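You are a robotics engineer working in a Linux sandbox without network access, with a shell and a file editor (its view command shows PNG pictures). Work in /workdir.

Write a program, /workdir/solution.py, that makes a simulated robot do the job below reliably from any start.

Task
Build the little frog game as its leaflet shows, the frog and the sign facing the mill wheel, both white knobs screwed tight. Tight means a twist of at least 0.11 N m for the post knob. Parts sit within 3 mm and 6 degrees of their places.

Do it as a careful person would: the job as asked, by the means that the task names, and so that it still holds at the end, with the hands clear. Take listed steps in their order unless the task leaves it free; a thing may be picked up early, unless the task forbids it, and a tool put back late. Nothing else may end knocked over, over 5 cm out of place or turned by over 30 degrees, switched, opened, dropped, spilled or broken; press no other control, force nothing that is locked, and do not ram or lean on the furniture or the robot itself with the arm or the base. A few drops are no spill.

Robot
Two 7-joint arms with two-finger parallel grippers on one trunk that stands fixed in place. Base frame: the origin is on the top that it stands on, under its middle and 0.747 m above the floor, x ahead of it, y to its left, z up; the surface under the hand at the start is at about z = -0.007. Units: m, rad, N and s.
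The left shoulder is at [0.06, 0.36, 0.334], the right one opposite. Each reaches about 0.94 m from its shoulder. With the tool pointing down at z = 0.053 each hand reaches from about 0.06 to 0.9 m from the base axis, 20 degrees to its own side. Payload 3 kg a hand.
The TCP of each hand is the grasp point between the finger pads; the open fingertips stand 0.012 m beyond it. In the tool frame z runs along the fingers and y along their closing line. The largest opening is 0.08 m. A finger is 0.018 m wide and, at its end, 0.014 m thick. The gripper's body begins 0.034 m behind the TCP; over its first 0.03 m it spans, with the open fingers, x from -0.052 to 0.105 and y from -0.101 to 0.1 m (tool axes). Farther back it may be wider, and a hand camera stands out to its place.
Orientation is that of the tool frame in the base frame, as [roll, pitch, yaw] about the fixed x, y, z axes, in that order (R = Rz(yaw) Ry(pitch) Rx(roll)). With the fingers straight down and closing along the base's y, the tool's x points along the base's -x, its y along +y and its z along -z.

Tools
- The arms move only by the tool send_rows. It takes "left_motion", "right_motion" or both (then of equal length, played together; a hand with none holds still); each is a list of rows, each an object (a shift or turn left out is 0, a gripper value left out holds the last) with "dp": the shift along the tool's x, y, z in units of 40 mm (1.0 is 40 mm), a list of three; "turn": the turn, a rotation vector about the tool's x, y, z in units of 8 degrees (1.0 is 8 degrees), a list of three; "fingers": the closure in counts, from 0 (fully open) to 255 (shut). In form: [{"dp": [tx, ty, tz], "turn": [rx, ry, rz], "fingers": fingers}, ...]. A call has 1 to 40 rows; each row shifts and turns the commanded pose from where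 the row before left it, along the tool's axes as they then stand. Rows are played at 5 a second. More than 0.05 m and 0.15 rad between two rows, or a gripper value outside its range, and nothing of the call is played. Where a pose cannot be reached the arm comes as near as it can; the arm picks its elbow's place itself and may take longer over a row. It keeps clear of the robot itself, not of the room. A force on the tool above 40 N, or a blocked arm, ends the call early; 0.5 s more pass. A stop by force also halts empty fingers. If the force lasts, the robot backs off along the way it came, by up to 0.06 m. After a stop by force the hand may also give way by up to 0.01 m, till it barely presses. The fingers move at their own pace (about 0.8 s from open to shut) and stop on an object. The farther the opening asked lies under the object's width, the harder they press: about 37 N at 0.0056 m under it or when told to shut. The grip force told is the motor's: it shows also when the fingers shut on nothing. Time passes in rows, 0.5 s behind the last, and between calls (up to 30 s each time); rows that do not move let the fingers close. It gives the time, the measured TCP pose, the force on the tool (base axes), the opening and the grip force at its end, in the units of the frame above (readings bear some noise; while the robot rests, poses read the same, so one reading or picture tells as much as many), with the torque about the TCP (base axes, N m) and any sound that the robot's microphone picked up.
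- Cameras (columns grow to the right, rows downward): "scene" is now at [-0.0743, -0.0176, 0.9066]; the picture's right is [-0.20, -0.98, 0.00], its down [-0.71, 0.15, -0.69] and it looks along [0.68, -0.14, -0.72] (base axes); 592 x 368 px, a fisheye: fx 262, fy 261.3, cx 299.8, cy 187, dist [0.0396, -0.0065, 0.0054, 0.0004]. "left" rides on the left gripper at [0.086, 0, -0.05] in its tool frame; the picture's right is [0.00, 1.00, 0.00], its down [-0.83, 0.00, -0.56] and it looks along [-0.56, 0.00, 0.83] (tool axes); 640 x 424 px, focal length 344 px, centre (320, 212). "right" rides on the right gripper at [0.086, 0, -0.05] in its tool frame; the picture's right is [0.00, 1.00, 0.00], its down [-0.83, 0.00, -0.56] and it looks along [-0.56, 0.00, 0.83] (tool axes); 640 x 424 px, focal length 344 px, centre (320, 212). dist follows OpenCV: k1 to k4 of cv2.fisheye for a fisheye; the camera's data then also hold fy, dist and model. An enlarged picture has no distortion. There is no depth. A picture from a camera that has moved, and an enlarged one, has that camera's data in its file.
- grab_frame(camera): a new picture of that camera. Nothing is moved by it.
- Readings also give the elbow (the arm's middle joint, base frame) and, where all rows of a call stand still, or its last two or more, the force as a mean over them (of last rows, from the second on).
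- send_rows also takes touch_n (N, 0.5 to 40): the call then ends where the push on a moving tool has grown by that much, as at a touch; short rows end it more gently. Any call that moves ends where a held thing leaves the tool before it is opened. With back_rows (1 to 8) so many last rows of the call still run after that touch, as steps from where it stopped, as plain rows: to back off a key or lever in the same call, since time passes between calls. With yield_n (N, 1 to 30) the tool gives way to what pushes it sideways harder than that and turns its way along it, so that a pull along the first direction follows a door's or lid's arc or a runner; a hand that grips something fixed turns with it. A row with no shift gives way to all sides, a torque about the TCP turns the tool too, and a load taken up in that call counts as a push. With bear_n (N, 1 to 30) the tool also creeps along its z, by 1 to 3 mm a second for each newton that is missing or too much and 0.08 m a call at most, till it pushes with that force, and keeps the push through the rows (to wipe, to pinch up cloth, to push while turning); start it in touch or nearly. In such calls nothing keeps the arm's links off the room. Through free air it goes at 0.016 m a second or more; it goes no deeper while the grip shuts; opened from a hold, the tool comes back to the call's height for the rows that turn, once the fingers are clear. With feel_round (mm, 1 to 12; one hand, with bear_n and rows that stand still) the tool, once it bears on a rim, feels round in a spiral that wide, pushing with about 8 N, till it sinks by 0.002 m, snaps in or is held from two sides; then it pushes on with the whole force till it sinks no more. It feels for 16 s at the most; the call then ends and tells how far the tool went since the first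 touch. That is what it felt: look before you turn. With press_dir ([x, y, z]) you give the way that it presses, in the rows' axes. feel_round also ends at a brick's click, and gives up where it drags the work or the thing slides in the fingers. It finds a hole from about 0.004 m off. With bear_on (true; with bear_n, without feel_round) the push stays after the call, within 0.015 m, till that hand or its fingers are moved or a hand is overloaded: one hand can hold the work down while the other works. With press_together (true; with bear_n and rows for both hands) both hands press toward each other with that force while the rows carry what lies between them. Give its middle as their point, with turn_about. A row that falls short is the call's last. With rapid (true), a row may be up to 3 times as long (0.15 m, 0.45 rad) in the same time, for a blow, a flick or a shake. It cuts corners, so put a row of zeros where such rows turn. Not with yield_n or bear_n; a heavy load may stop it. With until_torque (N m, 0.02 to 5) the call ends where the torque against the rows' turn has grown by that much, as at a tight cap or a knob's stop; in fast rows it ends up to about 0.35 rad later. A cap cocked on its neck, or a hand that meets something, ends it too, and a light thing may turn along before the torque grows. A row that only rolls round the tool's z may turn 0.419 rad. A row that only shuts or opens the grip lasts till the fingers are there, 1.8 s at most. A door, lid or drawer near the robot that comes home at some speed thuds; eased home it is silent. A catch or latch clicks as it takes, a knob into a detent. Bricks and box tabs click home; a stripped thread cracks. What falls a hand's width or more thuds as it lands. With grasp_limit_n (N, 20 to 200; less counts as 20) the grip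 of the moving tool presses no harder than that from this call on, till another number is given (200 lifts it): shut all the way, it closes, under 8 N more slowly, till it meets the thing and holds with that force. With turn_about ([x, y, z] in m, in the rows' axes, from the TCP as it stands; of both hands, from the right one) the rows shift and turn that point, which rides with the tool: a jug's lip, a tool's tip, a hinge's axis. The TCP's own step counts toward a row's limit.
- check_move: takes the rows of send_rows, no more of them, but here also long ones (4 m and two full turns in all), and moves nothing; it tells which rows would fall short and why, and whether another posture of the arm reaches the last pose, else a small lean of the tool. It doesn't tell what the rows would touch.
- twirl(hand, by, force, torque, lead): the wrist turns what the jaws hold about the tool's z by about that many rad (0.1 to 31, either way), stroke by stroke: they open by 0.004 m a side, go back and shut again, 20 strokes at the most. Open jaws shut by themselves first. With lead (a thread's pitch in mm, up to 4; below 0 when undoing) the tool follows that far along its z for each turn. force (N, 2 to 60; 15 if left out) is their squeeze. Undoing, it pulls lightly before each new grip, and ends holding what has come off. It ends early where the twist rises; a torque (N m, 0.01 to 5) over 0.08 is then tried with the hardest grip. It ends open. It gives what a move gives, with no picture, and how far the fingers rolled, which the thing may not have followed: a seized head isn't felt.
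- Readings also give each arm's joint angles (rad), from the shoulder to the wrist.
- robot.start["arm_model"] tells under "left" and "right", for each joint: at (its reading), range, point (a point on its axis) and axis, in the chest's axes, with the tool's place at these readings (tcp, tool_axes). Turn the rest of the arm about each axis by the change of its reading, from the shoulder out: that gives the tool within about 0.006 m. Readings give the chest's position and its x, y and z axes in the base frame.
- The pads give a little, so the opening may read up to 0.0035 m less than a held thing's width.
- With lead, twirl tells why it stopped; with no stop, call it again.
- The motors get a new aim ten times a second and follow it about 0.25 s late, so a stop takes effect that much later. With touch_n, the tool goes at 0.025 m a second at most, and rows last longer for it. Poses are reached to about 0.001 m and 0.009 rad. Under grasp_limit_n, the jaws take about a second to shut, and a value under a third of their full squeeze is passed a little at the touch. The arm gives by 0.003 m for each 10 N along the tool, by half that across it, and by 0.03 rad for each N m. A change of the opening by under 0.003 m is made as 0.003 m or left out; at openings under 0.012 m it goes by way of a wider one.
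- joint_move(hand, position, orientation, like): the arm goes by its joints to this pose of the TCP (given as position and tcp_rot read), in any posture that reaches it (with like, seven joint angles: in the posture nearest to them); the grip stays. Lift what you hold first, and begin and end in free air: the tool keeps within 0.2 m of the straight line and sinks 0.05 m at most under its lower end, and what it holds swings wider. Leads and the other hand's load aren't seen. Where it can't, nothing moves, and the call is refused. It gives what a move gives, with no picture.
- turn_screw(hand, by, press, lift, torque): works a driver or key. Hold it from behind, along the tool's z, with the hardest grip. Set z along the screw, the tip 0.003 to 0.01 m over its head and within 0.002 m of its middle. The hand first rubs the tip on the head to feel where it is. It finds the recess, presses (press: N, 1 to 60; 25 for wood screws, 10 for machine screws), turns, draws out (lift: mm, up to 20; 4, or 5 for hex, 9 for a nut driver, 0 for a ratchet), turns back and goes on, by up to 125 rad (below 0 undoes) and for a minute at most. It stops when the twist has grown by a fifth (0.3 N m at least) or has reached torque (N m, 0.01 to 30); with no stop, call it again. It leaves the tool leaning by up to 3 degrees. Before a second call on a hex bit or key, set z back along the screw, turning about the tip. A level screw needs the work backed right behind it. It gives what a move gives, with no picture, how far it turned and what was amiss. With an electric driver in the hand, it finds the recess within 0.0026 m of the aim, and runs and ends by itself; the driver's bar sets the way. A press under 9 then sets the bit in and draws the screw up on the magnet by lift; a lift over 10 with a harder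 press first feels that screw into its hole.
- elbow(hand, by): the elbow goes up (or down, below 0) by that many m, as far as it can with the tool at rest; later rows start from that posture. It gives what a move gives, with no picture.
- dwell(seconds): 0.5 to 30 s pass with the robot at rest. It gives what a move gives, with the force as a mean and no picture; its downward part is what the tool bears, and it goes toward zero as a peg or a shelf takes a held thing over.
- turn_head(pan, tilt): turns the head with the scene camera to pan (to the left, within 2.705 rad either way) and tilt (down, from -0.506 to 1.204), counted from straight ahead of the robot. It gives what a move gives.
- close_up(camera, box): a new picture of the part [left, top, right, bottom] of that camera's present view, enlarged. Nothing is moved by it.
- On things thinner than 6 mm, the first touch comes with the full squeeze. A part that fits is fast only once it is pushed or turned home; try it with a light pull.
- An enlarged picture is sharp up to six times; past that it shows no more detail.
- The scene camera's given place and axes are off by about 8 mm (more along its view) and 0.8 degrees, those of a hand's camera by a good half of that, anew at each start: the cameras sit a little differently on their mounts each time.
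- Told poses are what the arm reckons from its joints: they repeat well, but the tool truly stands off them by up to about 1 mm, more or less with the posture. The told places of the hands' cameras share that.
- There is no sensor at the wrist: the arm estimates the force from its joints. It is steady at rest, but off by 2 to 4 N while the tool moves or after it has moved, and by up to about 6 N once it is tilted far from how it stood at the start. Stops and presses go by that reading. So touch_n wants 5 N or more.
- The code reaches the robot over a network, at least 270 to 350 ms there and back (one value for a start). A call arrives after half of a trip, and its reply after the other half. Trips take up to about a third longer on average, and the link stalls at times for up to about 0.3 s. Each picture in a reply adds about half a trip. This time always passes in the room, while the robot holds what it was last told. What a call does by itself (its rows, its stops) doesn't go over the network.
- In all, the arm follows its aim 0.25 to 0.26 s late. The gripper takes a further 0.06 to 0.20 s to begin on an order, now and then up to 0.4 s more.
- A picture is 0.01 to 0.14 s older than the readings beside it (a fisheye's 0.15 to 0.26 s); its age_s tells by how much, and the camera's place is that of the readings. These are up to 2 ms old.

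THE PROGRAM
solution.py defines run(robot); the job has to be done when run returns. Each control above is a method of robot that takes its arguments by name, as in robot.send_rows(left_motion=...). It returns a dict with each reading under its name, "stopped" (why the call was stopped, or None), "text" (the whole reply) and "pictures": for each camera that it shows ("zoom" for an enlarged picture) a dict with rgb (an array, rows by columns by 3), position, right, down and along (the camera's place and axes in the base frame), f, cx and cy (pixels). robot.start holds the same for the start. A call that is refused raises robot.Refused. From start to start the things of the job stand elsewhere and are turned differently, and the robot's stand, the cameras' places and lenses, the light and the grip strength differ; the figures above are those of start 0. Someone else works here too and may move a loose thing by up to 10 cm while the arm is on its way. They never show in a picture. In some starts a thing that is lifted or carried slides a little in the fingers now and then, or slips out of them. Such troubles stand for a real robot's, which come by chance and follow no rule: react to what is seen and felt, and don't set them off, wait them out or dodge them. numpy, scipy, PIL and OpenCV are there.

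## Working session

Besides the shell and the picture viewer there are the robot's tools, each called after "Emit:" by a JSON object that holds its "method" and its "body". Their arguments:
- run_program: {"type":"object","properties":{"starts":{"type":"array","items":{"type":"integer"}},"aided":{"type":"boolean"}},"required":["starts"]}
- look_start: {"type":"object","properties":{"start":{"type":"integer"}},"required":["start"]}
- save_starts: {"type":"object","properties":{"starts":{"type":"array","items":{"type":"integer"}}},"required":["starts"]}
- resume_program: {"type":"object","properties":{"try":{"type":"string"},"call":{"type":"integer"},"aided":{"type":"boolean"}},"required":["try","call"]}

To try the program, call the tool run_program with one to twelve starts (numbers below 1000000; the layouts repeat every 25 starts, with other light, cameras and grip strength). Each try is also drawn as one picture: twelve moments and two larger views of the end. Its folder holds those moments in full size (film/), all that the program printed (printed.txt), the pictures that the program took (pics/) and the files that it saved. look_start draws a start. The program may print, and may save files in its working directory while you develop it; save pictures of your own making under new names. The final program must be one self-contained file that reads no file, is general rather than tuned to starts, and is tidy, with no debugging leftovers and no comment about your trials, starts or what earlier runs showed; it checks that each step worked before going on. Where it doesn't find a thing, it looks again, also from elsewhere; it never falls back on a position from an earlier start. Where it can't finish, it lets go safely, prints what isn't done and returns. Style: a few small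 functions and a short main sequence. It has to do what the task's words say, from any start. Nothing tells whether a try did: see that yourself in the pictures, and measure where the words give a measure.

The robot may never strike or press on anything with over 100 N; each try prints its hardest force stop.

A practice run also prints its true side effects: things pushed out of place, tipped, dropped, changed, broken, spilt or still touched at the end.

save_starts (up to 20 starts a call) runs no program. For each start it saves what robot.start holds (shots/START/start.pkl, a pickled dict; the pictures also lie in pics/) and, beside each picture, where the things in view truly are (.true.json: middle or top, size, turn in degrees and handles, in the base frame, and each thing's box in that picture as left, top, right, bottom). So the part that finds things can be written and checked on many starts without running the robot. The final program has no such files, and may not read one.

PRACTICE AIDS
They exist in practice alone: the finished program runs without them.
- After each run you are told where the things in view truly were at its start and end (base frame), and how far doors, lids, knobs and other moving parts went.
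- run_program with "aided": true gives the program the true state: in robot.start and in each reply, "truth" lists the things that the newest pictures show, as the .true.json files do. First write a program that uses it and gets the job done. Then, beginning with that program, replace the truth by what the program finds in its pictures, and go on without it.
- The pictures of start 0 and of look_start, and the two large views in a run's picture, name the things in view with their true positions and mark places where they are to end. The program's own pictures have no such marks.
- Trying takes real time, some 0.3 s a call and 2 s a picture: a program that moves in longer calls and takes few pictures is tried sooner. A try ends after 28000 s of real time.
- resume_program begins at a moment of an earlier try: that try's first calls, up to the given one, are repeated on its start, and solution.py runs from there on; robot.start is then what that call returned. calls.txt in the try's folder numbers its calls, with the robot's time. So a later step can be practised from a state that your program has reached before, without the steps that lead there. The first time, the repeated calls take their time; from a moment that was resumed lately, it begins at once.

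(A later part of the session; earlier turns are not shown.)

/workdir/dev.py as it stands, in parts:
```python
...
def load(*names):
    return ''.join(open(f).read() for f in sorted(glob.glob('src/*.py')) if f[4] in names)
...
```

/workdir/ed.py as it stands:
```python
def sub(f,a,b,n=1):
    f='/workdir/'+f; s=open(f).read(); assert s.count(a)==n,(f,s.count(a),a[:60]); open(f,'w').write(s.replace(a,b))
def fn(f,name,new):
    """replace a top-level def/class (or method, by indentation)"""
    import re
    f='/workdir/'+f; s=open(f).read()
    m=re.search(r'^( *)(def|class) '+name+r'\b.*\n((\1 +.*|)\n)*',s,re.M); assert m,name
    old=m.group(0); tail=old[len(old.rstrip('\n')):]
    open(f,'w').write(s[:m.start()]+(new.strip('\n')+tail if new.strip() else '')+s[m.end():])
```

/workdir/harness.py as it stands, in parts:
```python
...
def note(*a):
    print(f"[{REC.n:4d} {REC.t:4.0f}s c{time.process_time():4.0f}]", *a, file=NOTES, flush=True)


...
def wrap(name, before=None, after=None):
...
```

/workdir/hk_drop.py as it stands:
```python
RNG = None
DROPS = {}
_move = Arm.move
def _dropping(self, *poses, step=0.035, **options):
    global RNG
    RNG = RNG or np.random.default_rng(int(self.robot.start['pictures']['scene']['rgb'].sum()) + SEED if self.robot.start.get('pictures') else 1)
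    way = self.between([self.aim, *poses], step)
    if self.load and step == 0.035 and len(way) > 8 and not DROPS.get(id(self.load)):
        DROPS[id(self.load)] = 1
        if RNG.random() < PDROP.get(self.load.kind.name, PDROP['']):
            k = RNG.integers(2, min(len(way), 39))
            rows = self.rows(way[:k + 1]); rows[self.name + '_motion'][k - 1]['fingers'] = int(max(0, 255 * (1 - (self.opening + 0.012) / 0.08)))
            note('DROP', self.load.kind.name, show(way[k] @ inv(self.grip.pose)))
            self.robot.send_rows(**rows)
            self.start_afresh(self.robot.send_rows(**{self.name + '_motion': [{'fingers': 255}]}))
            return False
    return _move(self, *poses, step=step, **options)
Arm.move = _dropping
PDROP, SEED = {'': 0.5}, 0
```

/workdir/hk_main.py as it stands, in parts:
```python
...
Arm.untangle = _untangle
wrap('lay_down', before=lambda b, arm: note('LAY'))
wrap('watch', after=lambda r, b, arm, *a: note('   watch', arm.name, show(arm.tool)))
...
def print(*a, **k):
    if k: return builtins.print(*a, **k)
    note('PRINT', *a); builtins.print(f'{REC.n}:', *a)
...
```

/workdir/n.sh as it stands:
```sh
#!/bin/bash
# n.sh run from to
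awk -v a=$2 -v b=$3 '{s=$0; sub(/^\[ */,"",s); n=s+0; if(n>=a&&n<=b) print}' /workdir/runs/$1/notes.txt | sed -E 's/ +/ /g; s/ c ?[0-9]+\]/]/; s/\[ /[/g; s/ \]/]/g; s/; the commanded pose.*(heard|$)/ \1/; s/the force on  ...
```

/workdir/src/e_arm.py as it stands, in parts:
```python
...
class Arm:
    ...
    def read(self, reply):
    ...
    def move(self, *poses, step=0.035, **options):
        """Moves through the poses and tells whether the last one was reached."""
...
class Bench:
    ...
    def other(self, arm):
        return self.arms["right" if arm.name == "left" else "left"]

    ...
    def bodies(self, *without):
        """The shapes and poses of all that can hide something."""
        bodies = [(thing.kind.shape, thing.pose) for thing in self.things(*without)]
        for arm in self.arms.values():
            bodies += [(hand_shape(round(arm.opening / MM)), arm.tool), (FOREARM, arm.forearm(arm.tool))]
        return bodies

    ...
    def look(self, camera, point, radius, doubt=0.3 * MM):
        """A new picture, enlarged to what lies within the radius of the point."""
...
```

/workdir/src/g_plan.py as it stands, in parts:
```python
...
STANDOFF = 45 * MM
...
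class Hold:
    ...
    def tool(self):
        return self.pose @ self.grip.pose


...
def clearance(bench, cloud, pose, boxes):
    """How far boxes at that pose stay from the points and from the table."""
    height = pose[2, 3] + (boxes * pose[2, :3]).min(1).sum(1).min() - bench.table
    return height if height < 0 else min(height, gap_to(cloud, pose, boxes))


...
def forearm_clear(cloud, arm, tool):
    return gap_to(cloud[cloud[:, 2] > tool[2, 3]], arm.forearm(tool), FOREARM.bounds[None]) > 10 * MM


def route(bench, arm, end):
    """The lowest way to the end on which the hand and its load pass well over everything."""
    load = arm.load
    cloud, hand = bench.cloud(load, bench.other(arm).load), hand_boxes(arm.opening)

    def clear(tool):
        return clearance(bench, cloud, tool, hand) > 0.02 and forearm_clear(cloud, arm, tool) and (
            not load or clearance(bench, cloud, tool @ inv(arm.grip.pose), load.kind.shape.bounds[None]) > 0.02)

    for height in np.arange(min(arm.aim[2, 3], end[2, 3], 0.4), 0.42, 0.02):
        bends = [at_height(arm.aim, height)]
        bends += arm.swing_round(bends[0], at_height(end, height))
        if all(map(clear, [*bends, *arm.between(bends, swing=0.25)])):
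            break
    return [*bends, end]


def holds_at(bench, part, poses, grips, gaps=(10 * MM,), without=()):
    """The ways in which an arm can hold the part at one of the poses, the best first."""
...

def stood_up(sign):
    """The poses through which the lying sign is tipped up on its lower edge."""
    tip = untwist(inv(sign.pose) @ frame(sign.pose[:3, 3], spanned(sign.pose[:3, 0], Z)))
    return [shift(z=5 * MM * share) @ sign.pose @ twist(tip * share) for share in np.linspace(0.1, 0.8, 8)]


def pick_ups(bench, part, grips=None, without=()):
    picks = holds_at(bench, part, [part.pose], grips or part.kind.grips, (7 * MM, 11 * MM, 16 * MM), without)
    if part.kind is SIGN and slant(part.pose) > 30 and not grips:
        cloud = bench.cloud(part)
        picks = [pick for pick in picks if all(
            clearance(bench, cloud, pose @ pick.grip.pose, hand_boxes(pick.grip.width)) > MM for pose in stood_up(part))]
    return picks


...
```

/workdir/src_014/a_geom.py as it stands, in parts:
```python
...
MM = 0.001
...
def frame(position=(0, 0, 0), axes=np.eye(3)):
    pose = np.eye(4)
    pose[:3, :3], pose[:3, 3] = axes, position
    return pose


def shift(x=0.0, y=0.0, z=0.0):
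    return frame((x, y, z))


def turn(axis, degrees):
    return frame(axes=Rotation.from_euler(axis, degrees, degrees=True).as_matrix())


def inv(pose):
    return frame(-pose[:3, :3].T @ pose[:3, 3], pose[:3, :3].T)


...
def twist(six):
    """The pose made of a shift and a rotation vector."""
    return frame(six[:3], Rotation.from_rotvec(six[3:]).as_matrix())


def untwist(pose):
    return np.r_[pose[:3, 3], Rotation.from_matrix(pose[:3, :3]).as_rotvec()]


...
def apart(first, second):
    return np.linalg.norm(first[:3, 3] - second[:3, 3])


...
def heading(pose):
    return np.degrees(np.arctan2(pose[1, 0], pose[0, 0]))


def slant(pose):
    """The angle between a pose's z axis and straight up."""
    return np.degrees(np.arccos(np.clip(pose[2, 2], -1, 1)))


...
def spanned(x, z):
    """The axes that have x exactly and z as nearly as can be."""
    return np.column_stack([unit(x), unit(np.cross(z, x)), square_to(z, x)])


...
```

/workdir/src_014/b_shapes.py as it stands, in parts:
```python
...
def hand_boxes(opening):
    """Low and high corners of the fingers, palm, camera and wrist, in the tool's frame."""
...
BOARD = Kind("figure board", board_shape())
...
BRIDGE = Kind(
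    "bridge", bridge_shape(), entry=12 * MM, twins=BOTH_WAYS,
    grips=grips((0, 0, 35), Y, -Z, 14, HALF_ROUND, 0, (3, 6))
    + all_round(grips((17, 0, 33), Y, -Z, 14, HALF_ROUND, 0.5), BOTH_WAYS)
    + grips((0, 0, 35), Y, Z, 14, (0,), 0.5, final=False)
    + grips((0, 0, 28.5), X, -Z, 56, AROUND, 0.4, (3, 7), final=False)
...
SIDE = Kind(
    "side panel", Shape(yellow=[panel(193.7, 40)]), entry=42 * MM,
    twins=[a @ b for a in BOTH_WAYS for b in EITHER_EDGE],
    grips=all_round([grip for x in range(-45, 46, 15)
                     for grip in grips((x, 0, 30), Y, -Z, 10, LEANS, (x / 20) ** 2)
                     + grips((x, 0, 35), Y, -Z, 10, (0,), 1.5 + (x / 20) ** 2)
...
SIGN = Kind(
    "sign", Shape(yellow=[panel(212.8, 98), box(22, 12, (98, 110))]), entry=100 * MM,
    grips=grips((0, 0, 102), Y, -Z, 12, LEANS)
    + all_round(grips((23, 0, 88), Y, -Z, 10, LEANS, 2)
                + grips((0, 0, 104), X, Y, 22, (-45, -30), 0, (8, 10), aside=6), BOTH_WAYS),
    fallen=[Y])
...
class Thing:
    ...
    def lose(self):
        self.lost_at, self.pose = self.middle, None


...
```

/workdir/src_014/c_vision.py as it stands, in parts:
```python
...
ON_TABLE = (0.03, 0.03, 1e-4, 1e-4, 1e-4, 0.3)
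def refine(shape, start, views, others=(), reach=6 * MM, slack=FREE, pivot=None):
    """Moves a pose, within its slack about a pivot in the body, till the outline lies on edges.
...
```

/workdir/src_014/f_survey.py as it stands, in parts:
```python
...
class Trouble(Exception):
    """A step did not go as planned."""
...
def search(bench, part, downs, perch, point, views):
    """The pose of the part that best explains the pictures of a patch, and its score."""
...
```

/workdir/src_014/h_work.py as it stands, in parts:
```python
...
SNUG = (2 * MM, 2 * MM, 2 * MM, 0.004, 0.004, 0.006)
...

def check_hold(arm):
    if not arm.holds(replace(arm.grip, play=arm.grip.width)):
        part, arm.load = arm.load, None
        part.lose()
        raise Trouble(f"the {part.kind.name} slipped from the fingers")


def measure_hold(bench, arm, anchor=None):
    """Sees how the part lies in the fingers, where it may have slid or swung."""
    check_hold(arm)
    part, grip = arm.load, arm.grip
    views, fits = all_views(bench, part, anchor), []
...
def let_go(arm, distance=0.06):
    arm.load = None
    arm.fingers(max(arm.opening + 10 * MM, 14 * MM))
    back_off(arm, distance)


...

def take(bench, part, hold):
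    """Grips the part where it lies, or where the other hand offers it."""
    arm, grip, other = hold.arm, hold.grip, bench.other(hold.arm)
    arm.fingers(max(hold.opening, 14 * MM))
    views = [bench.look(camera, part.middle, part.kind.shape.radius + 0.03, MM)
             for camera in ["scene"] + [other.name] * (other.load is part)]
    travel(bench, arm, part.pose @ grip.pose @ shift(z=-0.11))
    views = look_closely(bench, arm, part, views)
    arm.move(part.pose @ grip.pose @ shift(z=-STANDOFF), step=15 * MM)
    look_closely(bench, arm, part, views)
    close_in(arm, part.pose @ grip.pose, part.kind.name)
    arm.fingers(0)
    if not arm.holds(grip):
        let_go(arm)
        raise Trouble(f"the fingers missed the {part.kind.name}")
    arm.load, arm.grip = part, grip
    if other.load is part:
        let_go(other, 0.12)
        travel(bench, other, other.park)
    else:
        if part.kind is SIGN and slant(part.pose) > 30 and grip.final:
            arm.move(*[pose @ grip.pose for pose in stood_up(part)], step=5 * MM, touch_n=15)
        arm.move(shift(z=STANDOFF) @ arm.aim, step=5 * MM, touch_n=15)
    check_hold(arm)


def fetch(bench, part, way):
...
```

```bash
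cd /workdir && cat > e1.py <<'E'
from ed import *
sub('src/h_work.py','''    else:
        if part.kind is SIGN and slant(part.pose) > 30 and grip.final:
            arm.move(*[pose @ grip.pose for pose in stood_up(part)], step=5 * MM, touch_n=15)
        arm.move(shift(z=STANDOFF) @ arm.aim, step=5 * MM, touch_n=15)
    check_hold(arm)
''','''    else:
        lift(bench, arm)
    check_hold(arm)
''')
sub('src/h_work.py','''def take(bench, part, hold):''','''def borne_out(bench, arm, stand):
    """The share of a stand's outline that the hand's camera shows where it is thought to be."""
    view = bench.look(arm.name, arm.tool[:3, 3], 0.2)
    return refine(stand.kind.shape, stand.pose, [view], bench.bodies(stand), 4 * MM, SNUG)[1]


def lift(bench, arm):
    """Lifts the gripped part; one that jams in the figure board and raises it is put back."""
    part, grip = arm.load, arm.grip
    boards = [prop for prop in bench.props if prop.kind is BOARD and apart(prop.pose, part.pose) < 0.17]
    before = [borne_out(bench, arm, board) for board in boards]
    if grip.final and (poses := righting(part)):
        arm.move(*[pose @ grip.pose for pose in poses], step=5 * MM, touch_n=15)
    start = arm.aim
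    arm.move(shift(z=STANDOFF) @ start, step=5 * MM, touch_n=15)
    if any(borne_out(bench, arm, board) < 0.7 * share - 0.1 for board, share in zip(boards, before)):
        arm.move(start, step=3 * MM, touch_n=10)
        let_go(arm)
        raise Trouble(f"the {part.kind.name} is jammed in the board")


def take(bench, part, hold):''')
fn('src/g_plan.py','stood_up','''
def righting(part):
    """The poses through which the lying sign is tipped up on its edge, or a bridge cocked in a socket is eased."""
    pose = part.pose
    if part.kind is SIGN and slant(pose) > 30:
        upright, shares = frame(pose[:3, 3] + 5 * MM * Z, spanned(pose[:3, 0], Z)), np.linspace(0.1, 0.8, 8)
    elif part.kind is BRIDGE and 4 < slant(pose) < 25:
        upright, shares = frame(pose[:3, 3] + 25 * MM * abs(pose[2, 0]) * Z) @ turn("z", heading(pose)), [0.7]
    else:
        return []
    return [pose @ twist(share * untwist(inv(pose) @ upright)) for share in shares]
''')
fn('src/g_plan.py','pick_ups','''
def pick_ups(bench, part, grips=None, without=()):
    picks = holds_at(bench, part, [part.pose], grips or part.kind.grips, (7 * MM, 11 * MM, 16 * MM), without)
    cloud, poses = bench.cloud(part), righting(part)
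    return [pick for pick in picks if not pick.grip.final or all(
        clearance(bench, cloud, pose @ pick.grip.pose, hand_boxes(pick.grip.width)) > MM for pose in poses)]
''')
fn('src/h_work.py','check_hold','''
def check_hold(arm):
    part = arm.load
    if arm.opening < 0.8 * MM:
        arm.load = None
        part.lose()
        raise Trouble(f"the {part.kind.name} slipped from the fingers")
    if abs(arm.opening - arm.grip.width) > arm.grip.play + 4 * MM:
        arm.grip = replace(arm.grip, play=0.08)
        raise Trouble(f"the {part.kind.name} hangs askew in the fingers")
''')
sub('src/g_plan.py','''    cloud, hand = bench.cloud(load, bench.other(arm).load), hand_boxes(arm.opening)

    def clear(tool):
        return clearance(bench, cloud, tool, hand) > 0.02 and forearm_clear(cloud, arm, tool) and (
            not load or clearance(bench, cloud, tool @ inv(arm.grip.pose), load.kind.shape.bounds[None]) > 0.02)
''','''    cloud, hand = bench.cloud(load, bench.other(arm).load), hand_boxes(arm.opening)

    def clear(tool):
        if load:
            sagged = shift(z=-min(arm.grip.play, 0.04)) @ tool @ inv(arm.grip.pose)
            if clearance(bench, cloud, sagged, load.kind.shape.bounds[None]) < 0.02:
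                return False
        return clearance(bench, cloud, tool, hand) > 0.02 and forearm_clear(cloud, arm, tool)
''')
sub('hk_main.py',"wrap('lay_down',","wrap('borne_out', after=lambda r, *a: note('   board', round(r, 2)))\nwrap('lay_down',")
E
python e1.py && cat > hk_exp.py <<'E'
_righting = righting
COUNT = [0]
def righting(part):
    return _righting(part) if COUNT[0] > 1 else []
_lift = lift
def lift(bench, arm):
    COUNT[0] += 1
    _lift(bench, arm)
_fill2 = fill
def fill(bench, seat):
    if seat.kind is SIDE:
        seat.tries = 99
    else:
        _fill2(bench, seat)
E
python build.py hk_main.py,hk_exp.py 014_start10 3; grep -n "def lay_down" -A16 src/h_work.py | head -3; cat harness.py | head -90
```

```text
resume at call 172
1944 lines
205:def lay_down(bench, arm):
206-    """Lays the load on the bare table: upright if the grip allows, else as it hangs in the fingers."""
207-    part, grip = arm.load, arm.grip


# ================================================================ DEV HARNESS (never in the final file)
import pickle, time, traceback, base64
np.set_printoptions(precision=2, suppress=True, linewidth=170)
LOG, TRUTH = [], {}


def show(T):
    if T is None: return 'None'
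    return f"{np.round(T[:3,3]*1000,1)} {np.round(Rotation.from_matrix(T[:3,:3]).as_euler('xyz',degrees=True),1)}"


def _strip(r):
    r = dict(r)
    if 'pictures' in r:
        r['pictures'] = {k: {a: b for a, b in p.items() if a != 'rgb'} for k, p in r['pictures'].items()}
    return r


class Recorder:
    def __init__(self, robot, n0=0):
        self._r, self.start, self.Refused, self.n, self.t = robot, robot.start, robot.Refused, n0, 0
        LOG.append((n0, 'start', {}, _strip(robot.start)))

    def __getattr__(self, name):
        def call(**kw):
            self.n += 1
            try:
                r = getattr(self._r, name)(**kw)
            except self.Refused as e:
                note('REFUSED', name, e); LOG.append((self.n, name, kw, str(e))); raise
            LOG.append((self.n, name, kw, _strip(r)))
            self.t = r.get('time_s', self.t)
            if r.get('truth'): TRUTH['now'] = r['truth']
            extra = [l for l in r['text'].splitlines() if 'sound' in l.lower() or 'heard' in l.lower()]
            if name == 'twirl': note('   twirl', r.get('fingers rolled'), r.get('strokes'), r[kw['hand'] + '_position'])
            if r.get('stopped') or extra: note('   stop:', name, r.get('stopped'), *extra)
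            return r
        return call


REC = None
NOTES = None
def note(*a):
    print(f"[{REC.n:4d} {REC.t:4.0f}s c{time.process_time():4.0f}]", *a, file=NOTES, flush=True)


def overlay(view, items, others=()):
    im = np.clip(view.rgb[:, :, ::-1] * 1.2, 0, 255).astype(np.uint8).copy()
    for sh, T in items:
        P, o, c = outline(sh, T, view, [x for x in others if x[1] is not T], limit=1500)
        for u in view.project(P)[0]:
            cv2.circle(im, (int(u[0] * 16), int(u[1] * 16)), 12, (255, 255, 0), -1, cv2.LINE_AA, 4)
    return im


def snapshot(bench):
    kinds = lambda ts: [(t.kind.name, t.pose, t.lost_at) for t in ts]
    return dict(n=REC.n, mounts=dict(bench.mounts), eyes=bench.eyes,
                lenses={k: {**v, 'rgb': v['rgb'].shape} for k, v in bench.lenses.items()},
                case=bench.case.pose, parts=kinds(bench.parts), props=kinds(bench.props),
                seats=[bench.parts.index(s.part) if s.part else None for s in bench.seats],
                arms={n: {k: v for k, v in vars(a).items() if k not in ('robot', 'reply', 'load', 'grip')} for n, a in bench.arms.items()})


def restore(robot, s):
    kinds = {k.name: k for k in globals().values() if isinstance(k, Kind)}
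    b = Bench.__new__(Bench)
    b.robot, b.mounts, b.eyes = robot, s['mounts'], s['eyes']
    b.lenses = {k: {**v, 'rgb': np.zeros(v['rgb'], np.uint8)} for k, v in s['lenses'].items()}
    b.case = Thing(CASE, s['case'])
    b.parts, b.props = ([Thing(kinds[n], p, f) for n, p, f in s[key]] for key in ('parts', 'props'))
    b.arms, b.tried, b.mirages, b.sign = {}, [], [], b.parts[0]
    b.seats = leaflet_seats(b.case, b.sign)
    for seat, k in zip(b.seats, s.get('seats', ())): seat.part = None if k is None else b.parts[k]
    for t in b.parts + b.props: t.lost_at = None if isinstance(t.lost_at, bool) else t.lost_at
    for n, d in s['arms'].items():
        a = b.arms[n] = Arm.__new__(Arm); vars(a).update(d); a.robot, a.load, a.grip = robot, None, None
        a.shoulder = np.r_[a.shoulder[:2], 0.334]
    return b


def wrap(name, before=None, after=None):
    if name not in globals(): return
    f = globals()[name]
    def g(*a, **k):
        if before: before(*a, **k)
        r = f(*a, **k)
        if after: after(r, *a, **k)
```

Emit:
{"method": "resume_program", "body": {"try": "014_start10", "call": 172}}

```text
start 10: the program ran to its end; ended at 468 s after 108 calls; force stops 0; side effects: none; picture: runs/015_start10/film.png
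truly, at the start (base frame, m): frog game case middle [0.341, -0.012, 0.079], turned -92.0 degrees; sign panel middle [0.418, 0.256, 0.057], turned -92.0 degrees; side panel middle [0.298, 0.259, 0.022], turned -92.0 degrees; side panel middle [0.358, 0.257, 0.022], turned -92.0 degrees; brass frog middle [0.453, -0.234, 0.029], turned -31.0 degrees; brass bridge middle [0.278, -0.205, 0.023], turned -169.0 degrees; brass bridge middle [0.242, -0.354, 0.019], turned 150.0 degrees; mill wheel middle [0.339, -0.299, 0.025], turned -98.0 degrees; brass sun middle [0.401, -0.364, 0.035], turned -98.0 degrees; post knob middle [0.339, -0.233, 0.018], turned -79.0 degrees; post knob middle [0.328, -0.377, 0.018], turned -98.0 degrees; frog game leaflet middle [0.606, 0.281, 0.126], turned -92.0 degrees; pump piston leaflet middle [0.647, -0.291, 0.126], turned -92.0 degrees; figure board middle [0.345, -0.3, 0.012], turned -98.0 degrees
truly, at the end (base frame, m): frog game case middle [0.341, -0.012, 0.079], turned -92.0 degrees; sign panel middle [0.418, 0.256, 0.057], turned -92.0 degrees; side panel middle [0.298, 0.259, 0.022], turned -92.0 degrees; side panel middle [0.358, 0.257, 0.022], turned -92.0 degrees; brass frog middle [0.373, -0.013, 0.08], turned -92.0 degrees; brass bridge middle [0.284, -0.081, 0.074], turned -92.0 degrees; brass bridge middle [0.288, 0.06, 0.074], turned -92.0 degrees; mill wheel middle [0.286, -0.011, 0.076], turned -92.0 degrees; brass sun middle [0.407, -0.354, 0.036], turned -93.0 degrees; post knob middle [0.334, -0.23, 0.018], turned -76.0 degrees; post knob middle [0.332, -0.375, 0.018], turned -95.0 degrees
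194: Trouble: the bridge is jammed in the board.
280: Not fitted: side panel, side panel, sign, sun, knob, knob.
```

```bash
cd /workdir; ./n.sh 015_start10 172 260 | grep -v -E "search|watch|lower" | cut -c1-150
```

```text
[172 0s] SNAP 0 bridge
[180 0s] TAKE bridge right cost 4.2 grip [4.2 0. 39.2] [180. -45. 180.] lean 34 open 30
[184 351s] look [245.7 -358. -1.5] [-2.8 -18.2 -29.8] ch [2.3 -0.5 2.8] [-1.4 -7.6 0.2] 0.88
[186 354s] look [245.8 -359.5 -1.7] [-3.7 -17.9 -29.7] ch [0.7 -1.2 -0.4] [-0.9 0.3 0.1] 0.93
[189 359s] board 0.85
[191 363s] board 0.12
[194 370s] PRINT Trouble: the bridge is jammed in the board.
[200 377s] sits frog [2. -0.2 1.4] [0.5 0.3 -0.5] 0.63 2 
[203 377s] sits mill wheel [0.1 0.5 0.2] [-15.2 -0.1 -0.] 0.94 3 
[206 377s] sits bridge [0.2 0.5 0.4] [0.2 -0.1 -0.] 0.85 1 
[206 377s] SNAP 1 bridge
[238 377s] TAKE bridge right cost 4.0 grip [4.2 0. 39.2] [180. 45. 0.] lean 35 open 30
[242 405s] look [244.2 -357.4 -5.] [-3.2 -10.1 -30.1] ch [-0.8 0.7 0.] [0.6 0.3 0.2] 0.81
[244 407s] look [244.2 -357.3 -4.9] [-3.2 -10.3 -30.] ch [0. 0.1 0.1] [0. -0.3 0.] 0.8
[247 412s] board 0.52
[250 417s] board 0.31
[250 417s] held 0.014
[250 417s] GOAL [287.6 58.8 50.6] [0. -0. 88.3]
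[258 433s] meas [-0.3 -0.3 32.2] [0. 0.3 0.2] ch [-0.1 -0.5 -0.2] [-0. 0.2 -0.] 0.82 1 
```

```bash
cd /workdir && cat > e1.py <<'E'
from ed import *
fn('src/h_work.py','borne_out','''
def lies_flat(bench, arm, board, reach):
    """How well the hand's camera bears out that the board lies on the table, about where it was."""
    view = bench.look(arm.name, arm.tool[:3, 3], 0.2)
    pose, score = refine(BOARD.shape, board.pose, [view], bench.bodies(board), reach, ON_TABLE)
    board.pose = pose if score > 0.65 else board.pose
    return score
''')
fn('src/h_work.py','lift','''
def lift(bench, arm):
    """Lifts the gripped part; one that jams in the figure board and raises it is put back."""
    part, grip = arm.load, arm.grip
    boards = [prop for prop in bench.props
              if prop.kind is BOARD and apart(prop.pose, part.pose) < 0.17 and lies_flat(bench, arm, prop, 0.01) > 0.6]
    if grip.final and (poses := righting(part)):
        arm.move(*[pose @ grip.pose for pose in poses], step=5 * MM, touch_n=15)
    start = arm.aim
    arm.move(shift(z=STANDOFF) @ start, step=5 * MM, touch_n=15)
    if any(lies_flat(bench, arm, board, 3 * MM) < 0.35 for board in boards):
        arm.move(start, step=3 * MM, touch_n=10)
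        let_go(arm)
        raise Trouble(f"the {part.kind.name} is jammed in the board")
''')
sub('hk_main.py',"borne_out","lies_flat")
sub('hk_drop.py',"{'': 0.5}","{'': 0.4}")
E
python e1.py && python build.py hk_main.py,hk_drop.py
```

```text
1951 lines
```

Emit:
{"method": "run_program", "body": {"starts": [25,26,27,28,29,30,31,34,35]}}

```text
start 25: the program ran to its end; ended at 1890 s after 890 calls; force stops 0; side effects: none; picture: runs/016_start25/film.png
truly, at the start (base frame, m): frog game case middle [0.376, 0.093, 0.081], turned -92.0 degrees; sign panel middle [0.456, 0.361, 0.059], turned -92.0 degrees; side panel middle [0.336, 0.365, 0.024], turned -92.0 degrees; side panel middle [0.396, 0.363, 0.024], turned -92.0 degrees; brass frog middle [0.461, -0.109, 0.031], turned -87.0 degrees; brass bridge middle [0.332, -0.147, 0.025], turned -114.0 degrees; brass bridge middle [0.341, -0.279, 0.012], turned 108.0 degrees; mill wheel middle [0.401, -0.167, 0.026], turned -87.0 degrees; brass sun middle [0.474, -0.219, 0.037], turned -87.0 degrees; post knob middle [0.314, -0.073, 0.02], turned 88.0 degrees; post knob middle [0.449, -0.284, 0.016], turned 179.0 degrees; frog game leaflet middle [0.685, 0.401, 0.128], turned -92.0 degrees; pump piston leaflet middle [0.679, -0.188, 0.128], turned -92.0 degrees; panel rack middle [0.396, 0.363, 0.007], turned -92.0 degrees; figure board middle [0.406, -0.167, 0.014], turned -87.0 degrees
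truly, at the end (base frame, m): frog game case middle [0.375, 0.095, 0.081], turned -93.0 degrees; sign panel middle [0.482, 0.09, 0.11], turned -93.0 degrees; side panel middle [0.369, -0.022, 0.075], turned -3.0 degrees; side panel middle [0.38, 0.213, 0.075], turned 177.0 degrees; brass frog middle [0.407, 0.094, 0.082], turned -92.0 degrees; brass bridge middle [0.316, 0.028, 0.076], turned -93.0 degrees; brass bridge middle [0.323, 0.168, 0.076], turned -92.0 degrees; mill wheel middle [0.319, 0.098, 0.077], turned -93.0 degrees; brass sun middle [0.482, 0.09, 0.186], turned -93.0 degrees; post knob middle [0.488, 0.208, 0.171], turned 152.0 degrees; post knob middle [0.477, -0.028, 0.171], turned 158.0 degrees
98: Trouble: the mill wheel slipped from the fingers.
279: Trouble: the side panel slipped from the fingers.
412: Trouble: the side panel slipped from the fingers.
560: Trouble: the sun slipped from the fingers.
701: Trouble: the knob slipped from the fingers.
754: Trouble: the knob has swung too far in the fingers.
890: The frog game is built.

start 26: the program ran to its end; ended at 1036 s after 606 calls; force stops 0; side effects: none; picture: runs/016_start26/film.png
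truly, at the start (base frame, m): frog game case middle [0.317, -0.026, 0.08], turned -86.0 degrees; sign panel middle [0.428, 0.245, 0.059], turned -89.0 degrees; side panel middle [0.308, 0.243, 0.024], turned -89.0 degrees; side panel middle [0.397, 0.247, 0.024], turned -89.0 degrees; brass frog middle [0.441, -0.259, 0.03], turned -87.0 degrees; brass bridge middle [0.323, -0.234, 0.024], turned -43.0 degrees; brass bridge middle [0.319, -0.375, 0.024], turned -87.0 degrees; mill wheel middle [0.38, -0.317, 0.026], turned -87.0 degrees; brass sun middle [0.453, -0.368, 0.037], turned -87.0 degrees; post knob middle [0.298, -0.319, 0.02], turned -174.0 degrees; post knob middle [0.4, -0.387, 0.02], turned 77.0 degrees; pump piston leaflet middle [0.678, -0.292, 0.127], turned -89.0 degrees; figure board middle [0.386, -0.316, 0.014], turned -87.0 degrees; frog game leaflet middle [0.613, 0.274, 0.127], turned -92.0 degrees
truly, at the end (base frame, m): frog game case middle [0.317, -0.026, 0.08], turned -86.0 degrees; sign panel middle [0.427, 0.343, 0.059], turned -89.0 degrees; side panel middle [0.325, -0.143, 0.075], turned -176.0 degrees; side panel middle [0.317, 0.143, 0.015], turned -176.0 degrees; brass frog middle [0.349, -0.023, 0.081], turned -87.0 degrees; brass bridge middle [0.258, 0.041, 0.075], turned -87.0 degrees; brass bridge middle [0.267, -0.099, 0.075], turned -86.0 degrees; mill wheel middle [0.262, -0.03, 0.077], turned -86.0 degrees; brass sun middle [0.453, -0.368, 0.037], turned -87.0 degrees; post knob middle [0.299, -0.328, 0.02], turned -158.0 degrees; post knob middle [0.4, -0.387, 0.02], turned 77.0 degrees
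144: Trouble: the bridge slipped from the fingers.
356: Trouble: the side panel slipped from the fingers.
383: Trouble: the side panel cannot be gripped.
406: Trouble: the side panel cannot be gripped.
429: Trouble: the side panel cannot be gripped.
452: Trouble: the side panel cannot be gripped.
475: Trouble: the side panel cannot be gripped.
498: Trouble: the side panel cannot be gripped.
521: Trouble: the side panel cannot be gripped.
544: Trouble: the side panel cannot be gripped.
567: Trouble: the side panel cannot be gripped.
590: Trouble: the side panel cannot be gripped.
606: Not fitted: side panel, sign, sun, knob, knob.

start 27: the program ran to its end; ended at 1190 s after 670 calls; force stops 1, the hardest at 110 N; side effects: none; picture: runs/016_start27/film.png
truly, at the start (base frame, m): frog game case middle [0.316, 0.041, 0.084], turned -90.0 degrees; sign panel middle [0.394, 0.314, 0.062], turned -90.0 degrees; side panel middle [0.274, 0.313, 0.027], turned -90.0 degrees; side panel middle [0.367, 0.291, 0.027], turned 88.0 degrees; brass frog middle [0.381, -0.174, 0.034], turned -88.0 degrees; brass bridge middle [0.25, -0.218, 0.028], turned 142.0 degrees; brass bridge middle [0.26, -0.324, 0.023], turned 95.0 degrees; mill wheel middle [0.32, -0.231, 0.029], turned -88.0 degrees; brass sun middle [0.392, -0.284, 0.04], turned -88.0 degrees; post knob middle [0.318, -0.153, 0.023], turned -88.0 degrees; post knob middle [0.213, -0.277, 0.019], turned -92.0 degrees; pump piston leaflet middle [0.595, -0.243, 0.131], turned -93.0 degrees; figure board middle [0.325, -0.231, 0.017], turned -88.0 degrees; frog game leaflet middle [0.595, 0.277, 0.131], turned -94.0 degrees
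truly, at the end (base frame, m): frog game case middle [0.316, 0.041, 0.084], turned -90.0 degrees; sign panel middle [0.393, 0.413, 0.062], turned -90.0 degrees; side panel middle [0.315, -0.077, 0.078], turned 180.0 degrees; side panel middle [0.308, 0.203, 0.012], turned 175.0 degrees; brass frog middle [0.349, 0.041, 0.085], turned -91.0 degrees; brass bridge middle [0.261, -0.028, 0.079], turned 90.0 degrees; brass bridge middle [0.262, 0.112, 0.079], turned -90.0 degrees; mill wheel middle [0.262, 0.041, 0.08], turned -90.0 degrees; brass sun middle [0.4, -0.273, 0.04], turned -89.0 degrees; post knob middle [0.335, -0.144, 0.023], turned -87.0 degrees; post knob middle [0.223, -0.275, 0.014], turned -85.0 degrees
289: Trouble: the side panel slipped from the fingers.
328: Trouble: the side panel slipped from the fingers.
455: Trouble: the side panel slipped from the fingers.
483: Trouble: the side panel cannot be gripped.
508: Trouble: the side panel cannot be gripped.
533: Trouble: the side panel cannot be gripped.
558: Trouble: the side panel cannot be gripped.
591: Trouble: the side panel is not where it was seen.
629: Trouble: the fingers met something on their way to the side panel.
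665: Trouble: the side panel is not where it was seen.
670: Not fitted: side panel, sign, sun, knob, knob.

start 28: the program ran to its end; ended at 3267 s after 1358 calls; force stops 0; side effects: fg frog was dropped, not set down; fg bridge was dropped, not set down; fg back was dropped, not set down; picture: runs/016_start28/film.png
truly, at the start (base frame, m): frog game case middle [0.268, 0.02, 0.078], turned -167.0 degrees; sign panel middle [0.373, 0.296, 0.057], turned -84.0 degrees; side panel middle [0.254, 0.283, 0.022], turned -84.0 degrees; side panel middle [0.313, 0.289, 0.022], turned -84.0 degrees; brass frog middle [0.48, -0.188, 0.025], turned -14.0 degrees; brass bridge middle [0.338, -0.148, 0.009], turned 94.0 degrees; brass bridge middle [0.282, -0.363, 0.013], turned -179.0 degrees; mill wheel middle [0.367, -0.238, 0.024], turned -84.0 degrees; brass sun middle [0.444, -0.285, 0.035], turned -84.0 degrees; post knob middle [0.369, -0.179, 0.018], turned 0.0 degrees; post knob middle [0.402, -0.337, 0.018], turned 174.0 degrees; pump piston leaflet middle [0.676, -0.213, 0.125], turned -84.0 degrees; figure board middle [0.373, -0.237, 0.012], turned -84.0 degrees; frog game leaflet middle [0.549, 0.248, 0.125], turned -90.0 degrees
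truly, at the end (base frame, m): frog game case middle [0.269, 0.02, 0.078], turned -167.0 degrees; sign panel middle [0.299, 0.108, 0.099], turned -150.0 degrees; side panel middle [0.154, -0.007, 0.073], turned -77.0 degrees; side panel middle [0.384, 0.046, 0.073], turned 103.0 degrees; brass frog middle [0.277, -0.013, 0.079], turned -167.0 degrees; brass bridge middle [0.324, 0.089, 0.073], turned 13.0 degrees; brass bridge middle [0.188, 0.059, 0.073], turned -167.0 degrees; brass sun middle [0.444, -0.285, 0.035], turned -84.0 degrees; post knob middle [0.372, -0.197, 0.018], turned 33.0 degrees; post knob middle [0.402, -0.337, 0.018], turned 174.0 degrees
57: Trouble: the frog slipped from the fingers.
237: Trouble: the bridge slipped from the fingers.
357: Trouble: the side panel slipped from the fingers.
522: Trouble: the sign slipped from the fingers.
541: The mill wheel is no longer in its seat.
556: The bridge is no longer in its seat.
571: The bridge is no longer in its seat.
641: Trouble: the mill wheel is not where it was seen.
715: Trouble: the mill wheel is not where it was seen.
787: Trouble: the mill wheel is not where it was seen.
859: Trouble: the mill wheel is not where it was seen.
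933: Trouble: the mill wheel is not where it was seen.
999: Trouble: the mill wheel cannot be gripped.
1067: Trouble: the mill wheel is not where it was seen.
1138: Trouble: the mill wheel is not where it was seen.
1210: Trouble: the mill wheel is not where it was seen.
1276: Trouble: the mill wheel cannot be gripped.
1346: Trouble: the mill wheel is not where it was seen.
1358: Not fitted: mill wheel, bridge, bridge, sign, sun, knob, knob.

start 29: the program ran to its end; ended at 1037 s after 574 calls; force stops 0; side effects: none; picture: runs/016_start29/film.png
truly, at the start (base frame, m): frog game case middle [0.361, 0.077, 0.077], turned -82.0 degrees; sign panel middle [0.381, 0.351, 0.055], turned -83.0 degrees; side panel middle [0.261, 0.337, 0.02], turned -83.0 degrees; side panel middle [0.321, 0.344, 0.02], turned -83.0 degrees; brass frog middle [0.474, -0.098, 0.024], turned 64.0 degrees; brass bridge middle [0.299, -0.197, 0.021], turned -66.0 degrees; brass bridge middle [0.315, -0.27, 0.021], turned 98.0 degrees; mill wheel middle [0.38, -0.199, 0.022], turned -75.0 degrees; brass sun middle [0.462, -0.233, 0.033], turned -75.0 degrees; post knob middle [0.36, -0.123, 0.016], turned -75.0 degrees; post knob middle [0.411, -0.292, 0.016], turned 139.0 degrees; pump piston leaflet middle [0.684, -0.158, 0.124], turned -83.0 degrees; figure board middle [0.385, -0.197, 0.01], turned -75.0 degrees; frog game leaflet middle [0.581, 0.387, 0.124], turned -87.0 degrees
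truly, at the end (base frame, m): frog game case middle [0.362, 0.077, 0.077], turned -81.0 degrees; sign panel middle [0.381, 0.351, 0.055], turned -83.0 degrees; side panel middle [0.359, -0.086, 0.003], turned -170.0 degrees; side panel middle [0.321, 0.344, 0.02], turned -83.0 degrees; brass frog middle [0.394, 0.082, 0.078], turned -82.0 degrees; brass bridge middle [0.318, -0.001, 0.072], turned -81.0 degrees; brass bridge middle [0.297, 0.138, 0.072], turned 99.0 degrees; mill wheel middle [0.308, 0.069, 0.073], turned -81.0 degrees; brass sun middle [0.462, -0.233, 0.033], turned -75.0 degrees; post knob middle [0.36, -0.127, 0.016], turned -73.0 degrees; post knob middle [0.411, -0.292, 0.016], turned 139.0 degrees
59: Trouble: the frog hangs askew in the fingers.
294: Trouble: the side panel slipped from the fingers.
319: Trouble: the side panel cannot be gripped.
346: Trouble: the side panel is not where it was seen.
368: Trouble: the side panel cannot be gripped.
388: Trouble: the side panel cannot be gripped.
420: Trouble: the fingers missed the side panel.
445: Trouble: the side panel cannot be gripped.
465: Trouble: the side panel cannot be gripped.
485: Trouble: the side panel cannot be gripped.
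510: Trouble: the side panel cannot be gripped.
530: Trouble: the side panel cannot be gripped.
556: Trouble: the side panel is not where it was seen.
574: Not fitted: side panel, side panel, sign, sun, knob, knob.

start 30: the program ran to its end; ended at 1718 s after 981 calls; force stops 0; side effects: none; picture: runs/016_start30/film.png
truly, at the start (base frame, m): frog game case middle [0.313, 0.101, 0.085], turned -170.0 degrees; sign panel middle [0.401, 0.375, 0.063], turned -83.0 degrees; side panel middle [0.282, 0.36, 0.028], turned -83.0 degrees; side panel middle [0.341, 0.368, 0.028], turned -83.0 degrees; brass frog middle [0.471, -0.097, 0.035], turned -129.0 degrees; brass bridge middle [0.316, -0.083, 0.029], turned 106.0 degrees; brass bridge middle [0.28, -0.191, 0.024], turned -24.0 degrees; mill wheel middle [0.378, -0.161, 0.03], turned -85.0 degrees; brass sun middle [0.453, -0.21, 0.041], turned -85.0 degrees; post knob middle [0.371, -0.084, 0.024], turned -85.0 degrees; post knob middle [0.386, -0.239, 0.024], turned -85.0 degrees; frog game leaflet middle [0.56, 0.329, 0.132], turned -87.0 degrees; pump piston leaflet middle [0.686, -0.142, 0.132], turned -85.0 degrees; figure board middle [0.383, -0.161, 0.018], turned -85.0 degrees; panel rack middle [0.341, 0.368, 0.011], turned -83.0 degrees
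truly, at the end (base frame, m): frog game case middle [0.313, 0.103, 0.085], turned -170.0 degrees; sign panel middle [0.335, -0.004, 0.114], turned -169.0 degrees; side panel middle [0.197, 0.082, 0.079], turned 100.0 degrees; side panel middle [0.429, 0.125, 0.079], turned 100.0 degrees; brass frog middle [0.319, 0.071, 0.086], turned -170.0 degrees; brass bridge middle [0.234, 0.144, 0.08], turned -169.0 degrees; brass bridge middle [0.372, 0.17, 0.08], turned -170.0 degrees; mill wheel middle [0.304, 0.157, 0.081], turned 11.0 degrees; brass sun middle [0.328, -0.006, 0.189], turned -167.0 degrees; post knob middle [0.317, -0.051, 0.02], turned -63.0 degrees; post knob middle [0.385, -0.239, 0.024], turned -85.0 degrees
444: Trouble: the sun slipped from the fingers.
488: Trouble: the fingers missed the sun.
522: Trouble: the sun cannot be gripped.
549: Trouble: the sun cannot be gripped.
576: Trouble: the sun cannot be gripped.
661: Trouble: the knob slipped from the fingers.
697: The sun is no longer in its seat.
718: Trouble: the fingers missed the sun.
783: Trouble: the sun does not sit right.
826: Trouble: the fingers missed the sun.
869: Trouble: the sun is not where it was seen.
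913: Trouble: the fingers missed the sun.
957: Trouble: the sun is not where it was seen.
981: Not fitted: sun, knob, knob.

start 31: the program ran to its end; ended at 2060 s after 1007 calls; force stops 0; side effects: fg frog was dropped, not set down; fg mill was dropped, not set down; fg sun was dropped, not set down; picture: runs/016_start31/film.png
truly, at the start (base frame, m): frog game case middle [0.317, -0.002, 0.081], turned -80.0 degrees; sign panel middle [0.388, 0.284, 0.059], turned -82.0 degrees; side panel middle [0.269, 0.268, 0.024], turned -82.0 degrees; side panel middle [0.303, 0.258, 0.024], turned -86.0 degrees; brass frog middle [0.443, -0.202, 0.031], turned -76.0 degrees; brass bridge middle [0.274, -0.186, 0.025], turned -23.0 degrees; brass bridge middle [0.264, -0.31, 0.025], turned 94.0 degrees; mill wheel middle [0.348, -0.266, 0.027], turned -88.0 degrees; brass sun middle [0.42, -0.319, 0.037], turned -88.0 degrees; post knob middle [0.346, -0.188, 0.02], turned -88.0 degrees; post knob middle [0.299, -0.384, 0.017], turned 155.0 degrees; pump piston leaflet middle [0.67, -0.237, 0.128], turned -84.0 degrees; figure board middle [0.353, -0.266, 0.014], turned -88.0 degrees; frog game leaflet middle [0.583, 0.297, 0.128], turned -86.0 degrees
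truly, at the end (base frame, m): frog game case middle [0.316, -0.001, 0.081], turned -81.0 degrees; sign panel middle [0.423, 0.017, 0.11], turned -81.0 degrees; side panel middle [0.335, -0.118, 0.075], turned -171.0 degrees; side panel middle [0.298, 0.115, 0.075], turned 9.0 degrees; brass frog middle [0.348, 0.003, 0.082], turned -81.0 degrees; brass bridge middle [0.25, 0.059, 0.076], turned 99.0 degrees; brass bridge middle [0.273, -0.079, 0.076], turned 99.0 degrees; mill wheel middle [0.262, -0.011, 0.078], turned -81.0 degrees; brass sun middle [0.422, 0.017, 0.186], turned 99.0 degrees; post knob middle [0.441, -0.1, 0.172], turned -122.0 degrees; post knob middle [0.403, 0.133, 0.172], turned 112.0 degrees
55: Trouble: the frog slipped from the fingers.
175: Trouble: the mill wheel slipped from the fingers.
256: Trouble: the bridge slipped from the fingers.
364: Trouble: the bridge slipped from the fingers.
610: Trouble: the side panel slipped from the fingers.
738: Trouble: the sun slipped from the fingers.
771: Trouble: the sun cannot be gripped.
1007: The frog game is built.

start 34: the program ran to its end; ended at 1541 s after 932 calls; force stops 0; side effects: none; picture: runs/016_start34/film.png
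truly, at the start (base frame, m): frog game case middle [0.342, 0.062, 0.081], turned -84.0 degrees; sign panel middle [0.412, 0.334, 0.059], turned -83.0 degrees; side panel middle [0.293, 0.321, 0.024], turned -83.0 degrees; side panel middle [0.353, 0.327, 0.024], turned -83.0 degrees; brass frog middle [0.463, -0.156, 0.031], turned 22.0 degrees; brass bridge middle [0.304, -0.148, 0.025], turned 177.0 degrees; brass bridge middle [0.296, -0.282, 0.025], turned -94.0 degrees; mill wheel middle [0.363, -0.232, 0.027], turned -94.0 degrees; brass sun middle [0.43, -0.291, 0.037], turned -94.0 degrees; post knob middle [0.369, -0.154, 0.02], turned -94.0 degrees; post knob middle [0.477, -0.29, 0.017], turned -74.0 degrees; figure board middle [0.369, -0.232, 0.014], turned -94.0 degrees; pump piston leaflet middle [0.683, -0.173, 0.128], turned -84.0 degrees; frog game leaflet middle [0.579, 0.423, 0.128], turned -84.0 degrees
truly, at the end (base frame, m): frog game case middle [0.342, 0.062, 0.081], turned -84.0 degrees; sign panel middle [0.445, 0.426, 0.059], turned -110.0 degrees; side panel middle [0.354, -0.055, 0.085], turned 6.0 degrees; side panel middle [0.429, -0.018, 0.06], turned -136.0 degrees; brass frog middle [0.375, 0.066, 0.082], turned -84.0 degrees; brass bridge middle [0.28, 0.126, 0.076], turned -84.0 degrees; brass bridge middle [0.295, -0.013, 0.076], turned -84.0 degrees; mill wheel middle [0.287, 0.056, 0.078], turned -84.0 degrees; brass sun middle [0.43, -0.291, 0.037], turned -94.0 degrees; post knob middle [0.369, -0.154, 0.02], turned -94.0 degrees; post knob middle [0.477, -0.29, 0.017], turned -74.0 degrees
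147: Trouble: the bridge slipped from the fingers.
302: Trouble: the side panel slipped from the fingers.
368: Trouble: the side panel slipped from the fingers.
430: Trouble: the side panel does not sit right.
495: Trouble: the side panel does not sit right.
554: Trouble: the side panel does not sit right.
616: Trouble: the side panel does not sit right.
677: Trouble: the side panel does not sit right.
735: Trouble: the side panel does not sit right.
794: Trouble: the side panel does not sit right.
852: Trouble: the side panel does not sit right.
912: Trouble: the side panel does not sit right.
932: Not fitted: side panel, side panel, sign, sun, knob, knob.

start 35: the program ran to its end; ended at 1249 s after 840 calls; force stops 0; side effects: none; picture: runs/016_start35/film.png
truly, at the start (base frame, m): frog game case middle [0.341, -0.012, 0.08], turned -92.0 degrees; sign panel middle [0.418, 0.256, 0.058], turned -92.0 degrees; side panel middle [0.298, 0.259, 0.023], turned -92.0 degrees; side panel middle [0.358, 0.258, 0.023], turned -92.0 degrees; brass frog middle [0.453, -0.234, 0.03], turned -31.0 degrees; brass bridge middle [0.278, -0.204, 0.024], turned -169.0 degrees; brass bridge middle [0.242, -0.354, 0.02], turned 150.0 degrees; mill wheel middle [0.339, -0.299, 0.026], turned -98.0 degrees; brass sun middle [0.401, -0.364, 0.036], turned -98.0 degrees; post knob middle [0.339, -0.233, 0.019], turned -79.0 degrees; post knob middle [0.328, -0.376, 0.019], turned -98.0 degrees; frog game leaflet middle [0.606, 0.281, 0.127], turned -92.0 degrees; pump piston leaflet middle [0.647, -0.29, 0.127], turned -92.0 degrees; panel rack middle [0.358, 0.258, 0.006], turned -92.0 degrees; figure board middle [0.345, -0.3, 0.013], turned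 -98.0 degrees
truly, at the end (base frame, m): frog game case middle [0.341, -0.012, 0.08], turned -92.0 degrees; sign panel middle [0.43, 0.353, 0.058], turned -92.0 degrees; side panel middle [0.337, -0.13, 0.074], turned -1.0 degrees; side panel middle [0.35, 0.136, 0.006], turned 178.0 degrees; brass frog middle [0.373, -0.013, 0.081], turned -92.0 degrees; brass bridge middle [0.284, -0.081, 0.075], turned -92.0 degrees; brass bridge middle [0.287, 0.059, 0.075], turned -92.0 degrees; mill wheel middle [0.285, -0.01, 0.077], turned -92.0 degrees; brass sun middle [0.401, -0.364, 0.036], turned -98.0 degrees; post knob middle [0.34, -0.233, 0.019], turned -79.0 degrees; post knob middle [0.329, -0.377, 0.019], turned -98.0 degrees
151: Trouble: the bridge slipped from the fingers.
195: Trouble: the bridge slipped from the fingers.
353: Trouble: it found no way there; nothing moved.
455: Trouble: the side panel slipped from the fingers.
582: Trouble: the side panel slipped from the fingers.
612: Trouble: the side panel cannot be gripped.
635: Trouble: the side panel cannot be gripped.
658: Trouble: the side panel cannot be gripped.
681: Trouble: the side panel cannot be gripped.
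704: Trouble: the side panel cannot be gripped.
727: Trouble: the side panel cannot be gripped.
750: Trouble: the side panel cannot be gripped.
773: Trouble: the side panel cannot be gripped.
796: Trouble: the side panel cannot be gripped.
824: Trouble: the side panel cannot be gripped.
840: Not fitted: side panel, sign, sun, knob, knob.
```

```bash
cd /workdir; cat > t8.py <<'E'
import glob,re
n=0;tot=0
for d in sorted(glob.glob('runs/*')):
    try: L=open(d+'/notes.txt').read().splitlines()
    except: continue
    k=None;out=[]
    for l in L:
        m=re.match(r'\[ *(\d+) +(\d+)s',l)
        if not m: continue
        c,t=map(int,m.groups())
        m=re.search(r'TAKE (\w+)',l)
        if m: k=m.group(1);drop=False;t0=None;tot+=1
        if ' held 0' in l: t0=t;c0=c
        if 'DROP' in l: drop=True
        if 'left the tool' in l and k and not drop: out.append(f"{k}@{c}:{'lift' if t0 is None else str(t-t0)+'s'} r{re.search(r'row (\d+)',l).group(1) if 'row' in l else ''}");k=None;n+=1
    if out: print(d[5:],*out)
print(n,tot)
E
python t8.py; grep -h "110 N" runs/016_start27/notes.txt | cut -c1-100; ./n.sh 016_start27 560 670 | grep -v -E "search|sits" | cut -c1-150
```

```text
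008_start0 side@263:2s r8 side@348:lift r4 side@368:lift r6
012_start11 frog@60:20s r3
012_start2 mill@101:lift r7 bridge@285:3s r11 bridge@414:lift r5
012_start6 side@456:3s r12
012_start7 frog@284:lift r8 knob@689:lift r5
014_start11 sign@394:lift r6
014_start2 bridge@194:3s r4
014_start6 frog@51:lift r7 frog@88:2s r6
014_start7 frog@54:6s r24
014_start8 side@372:2s r4
016_start27 side@289:lift r8
016_start31 bridge@364:lift r10
18 500
[ 669 1188s c 348]    stop: joint_move stopped (right hand): the force on the tool passed its limit 
[574 864s] SNAP 14 side panel
[584 864s] TAKE side panel right cost 1.4 grip [0. 0. 33.] [180. 0. 0.] lean 4 open 21
[589 1056s] look [315.2 211.9 18.5] [-7.4 -12.4 -5.2] ch [9.1 2.3 20.7] [-3.3 -12.5 -1.] 0.6
[591 1058s] look [313.5 210.4 19.5] [-12.1 -9.3 -4.8] ch [-1.3 -1.8 1.1] [-4.7 3. 0.8] 0.39
[591 1058s] PRINT Trouble: the side panel is not where it was seen.
[610 1069s] SNAP 15 side panel
[620 1069s] TAKE side panel right cost 1.9 grip [15. 0. 33.] [180. 0. 0.] lean 4 open 17
[625 1110s] look [314.8 209.8 17.9] [-10.7 -11.9 -5.1] ch [9.2 0. 19.8] [-7. -12.1 -0.8] 0.61
[627 1112s] look [309.3 204.8 1.5] [-20. -1.6 -5.1] ch [-8.3 -2.6 -15.8] [-9.1 10.1 1.9] 0.69
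[628 1117s] stop: row 18 (right hand): TOUCH 
[629 1119s] PRINT Trouble: the fingers met something on their way to the side panel.
[648 1130s] SNAP 16 side panel
[658 1130s] TAKE side panel right cost 2.3 grip [15. 0. 33.] [180. 0. 180.] lean 4 open 17
[663 1173s] look [317.8 213. 18.8] [-7.4 -12.5 -5.] ch [12. 3.4 21.] [-3.5 -12.7 -0.8] 0.54
[665 1175s] look [326.4 206.8 2.] [-19. -18. -3.7] ch [5.3 -3.1 -18.9] [-11.3 -5.6 0.6] 0.43
[665 1175s] PRINT Trouble: the side panel is not where it was seen.
[667 1185s] UNTANGLE right [-2.77 0.69 2.31 2.19 -0.27 1.54 -1.87] [381.6 -599.6 440.5] [179.9 13.1 -90.]
[669 1188s] stop: joint_move stopped (right hand): the force on the tool passed its limit at 110 N (the readings are from after the stop) 
[670 1190s] PRINT Not fitted: side panel, sign, sun, knob, knob.
```

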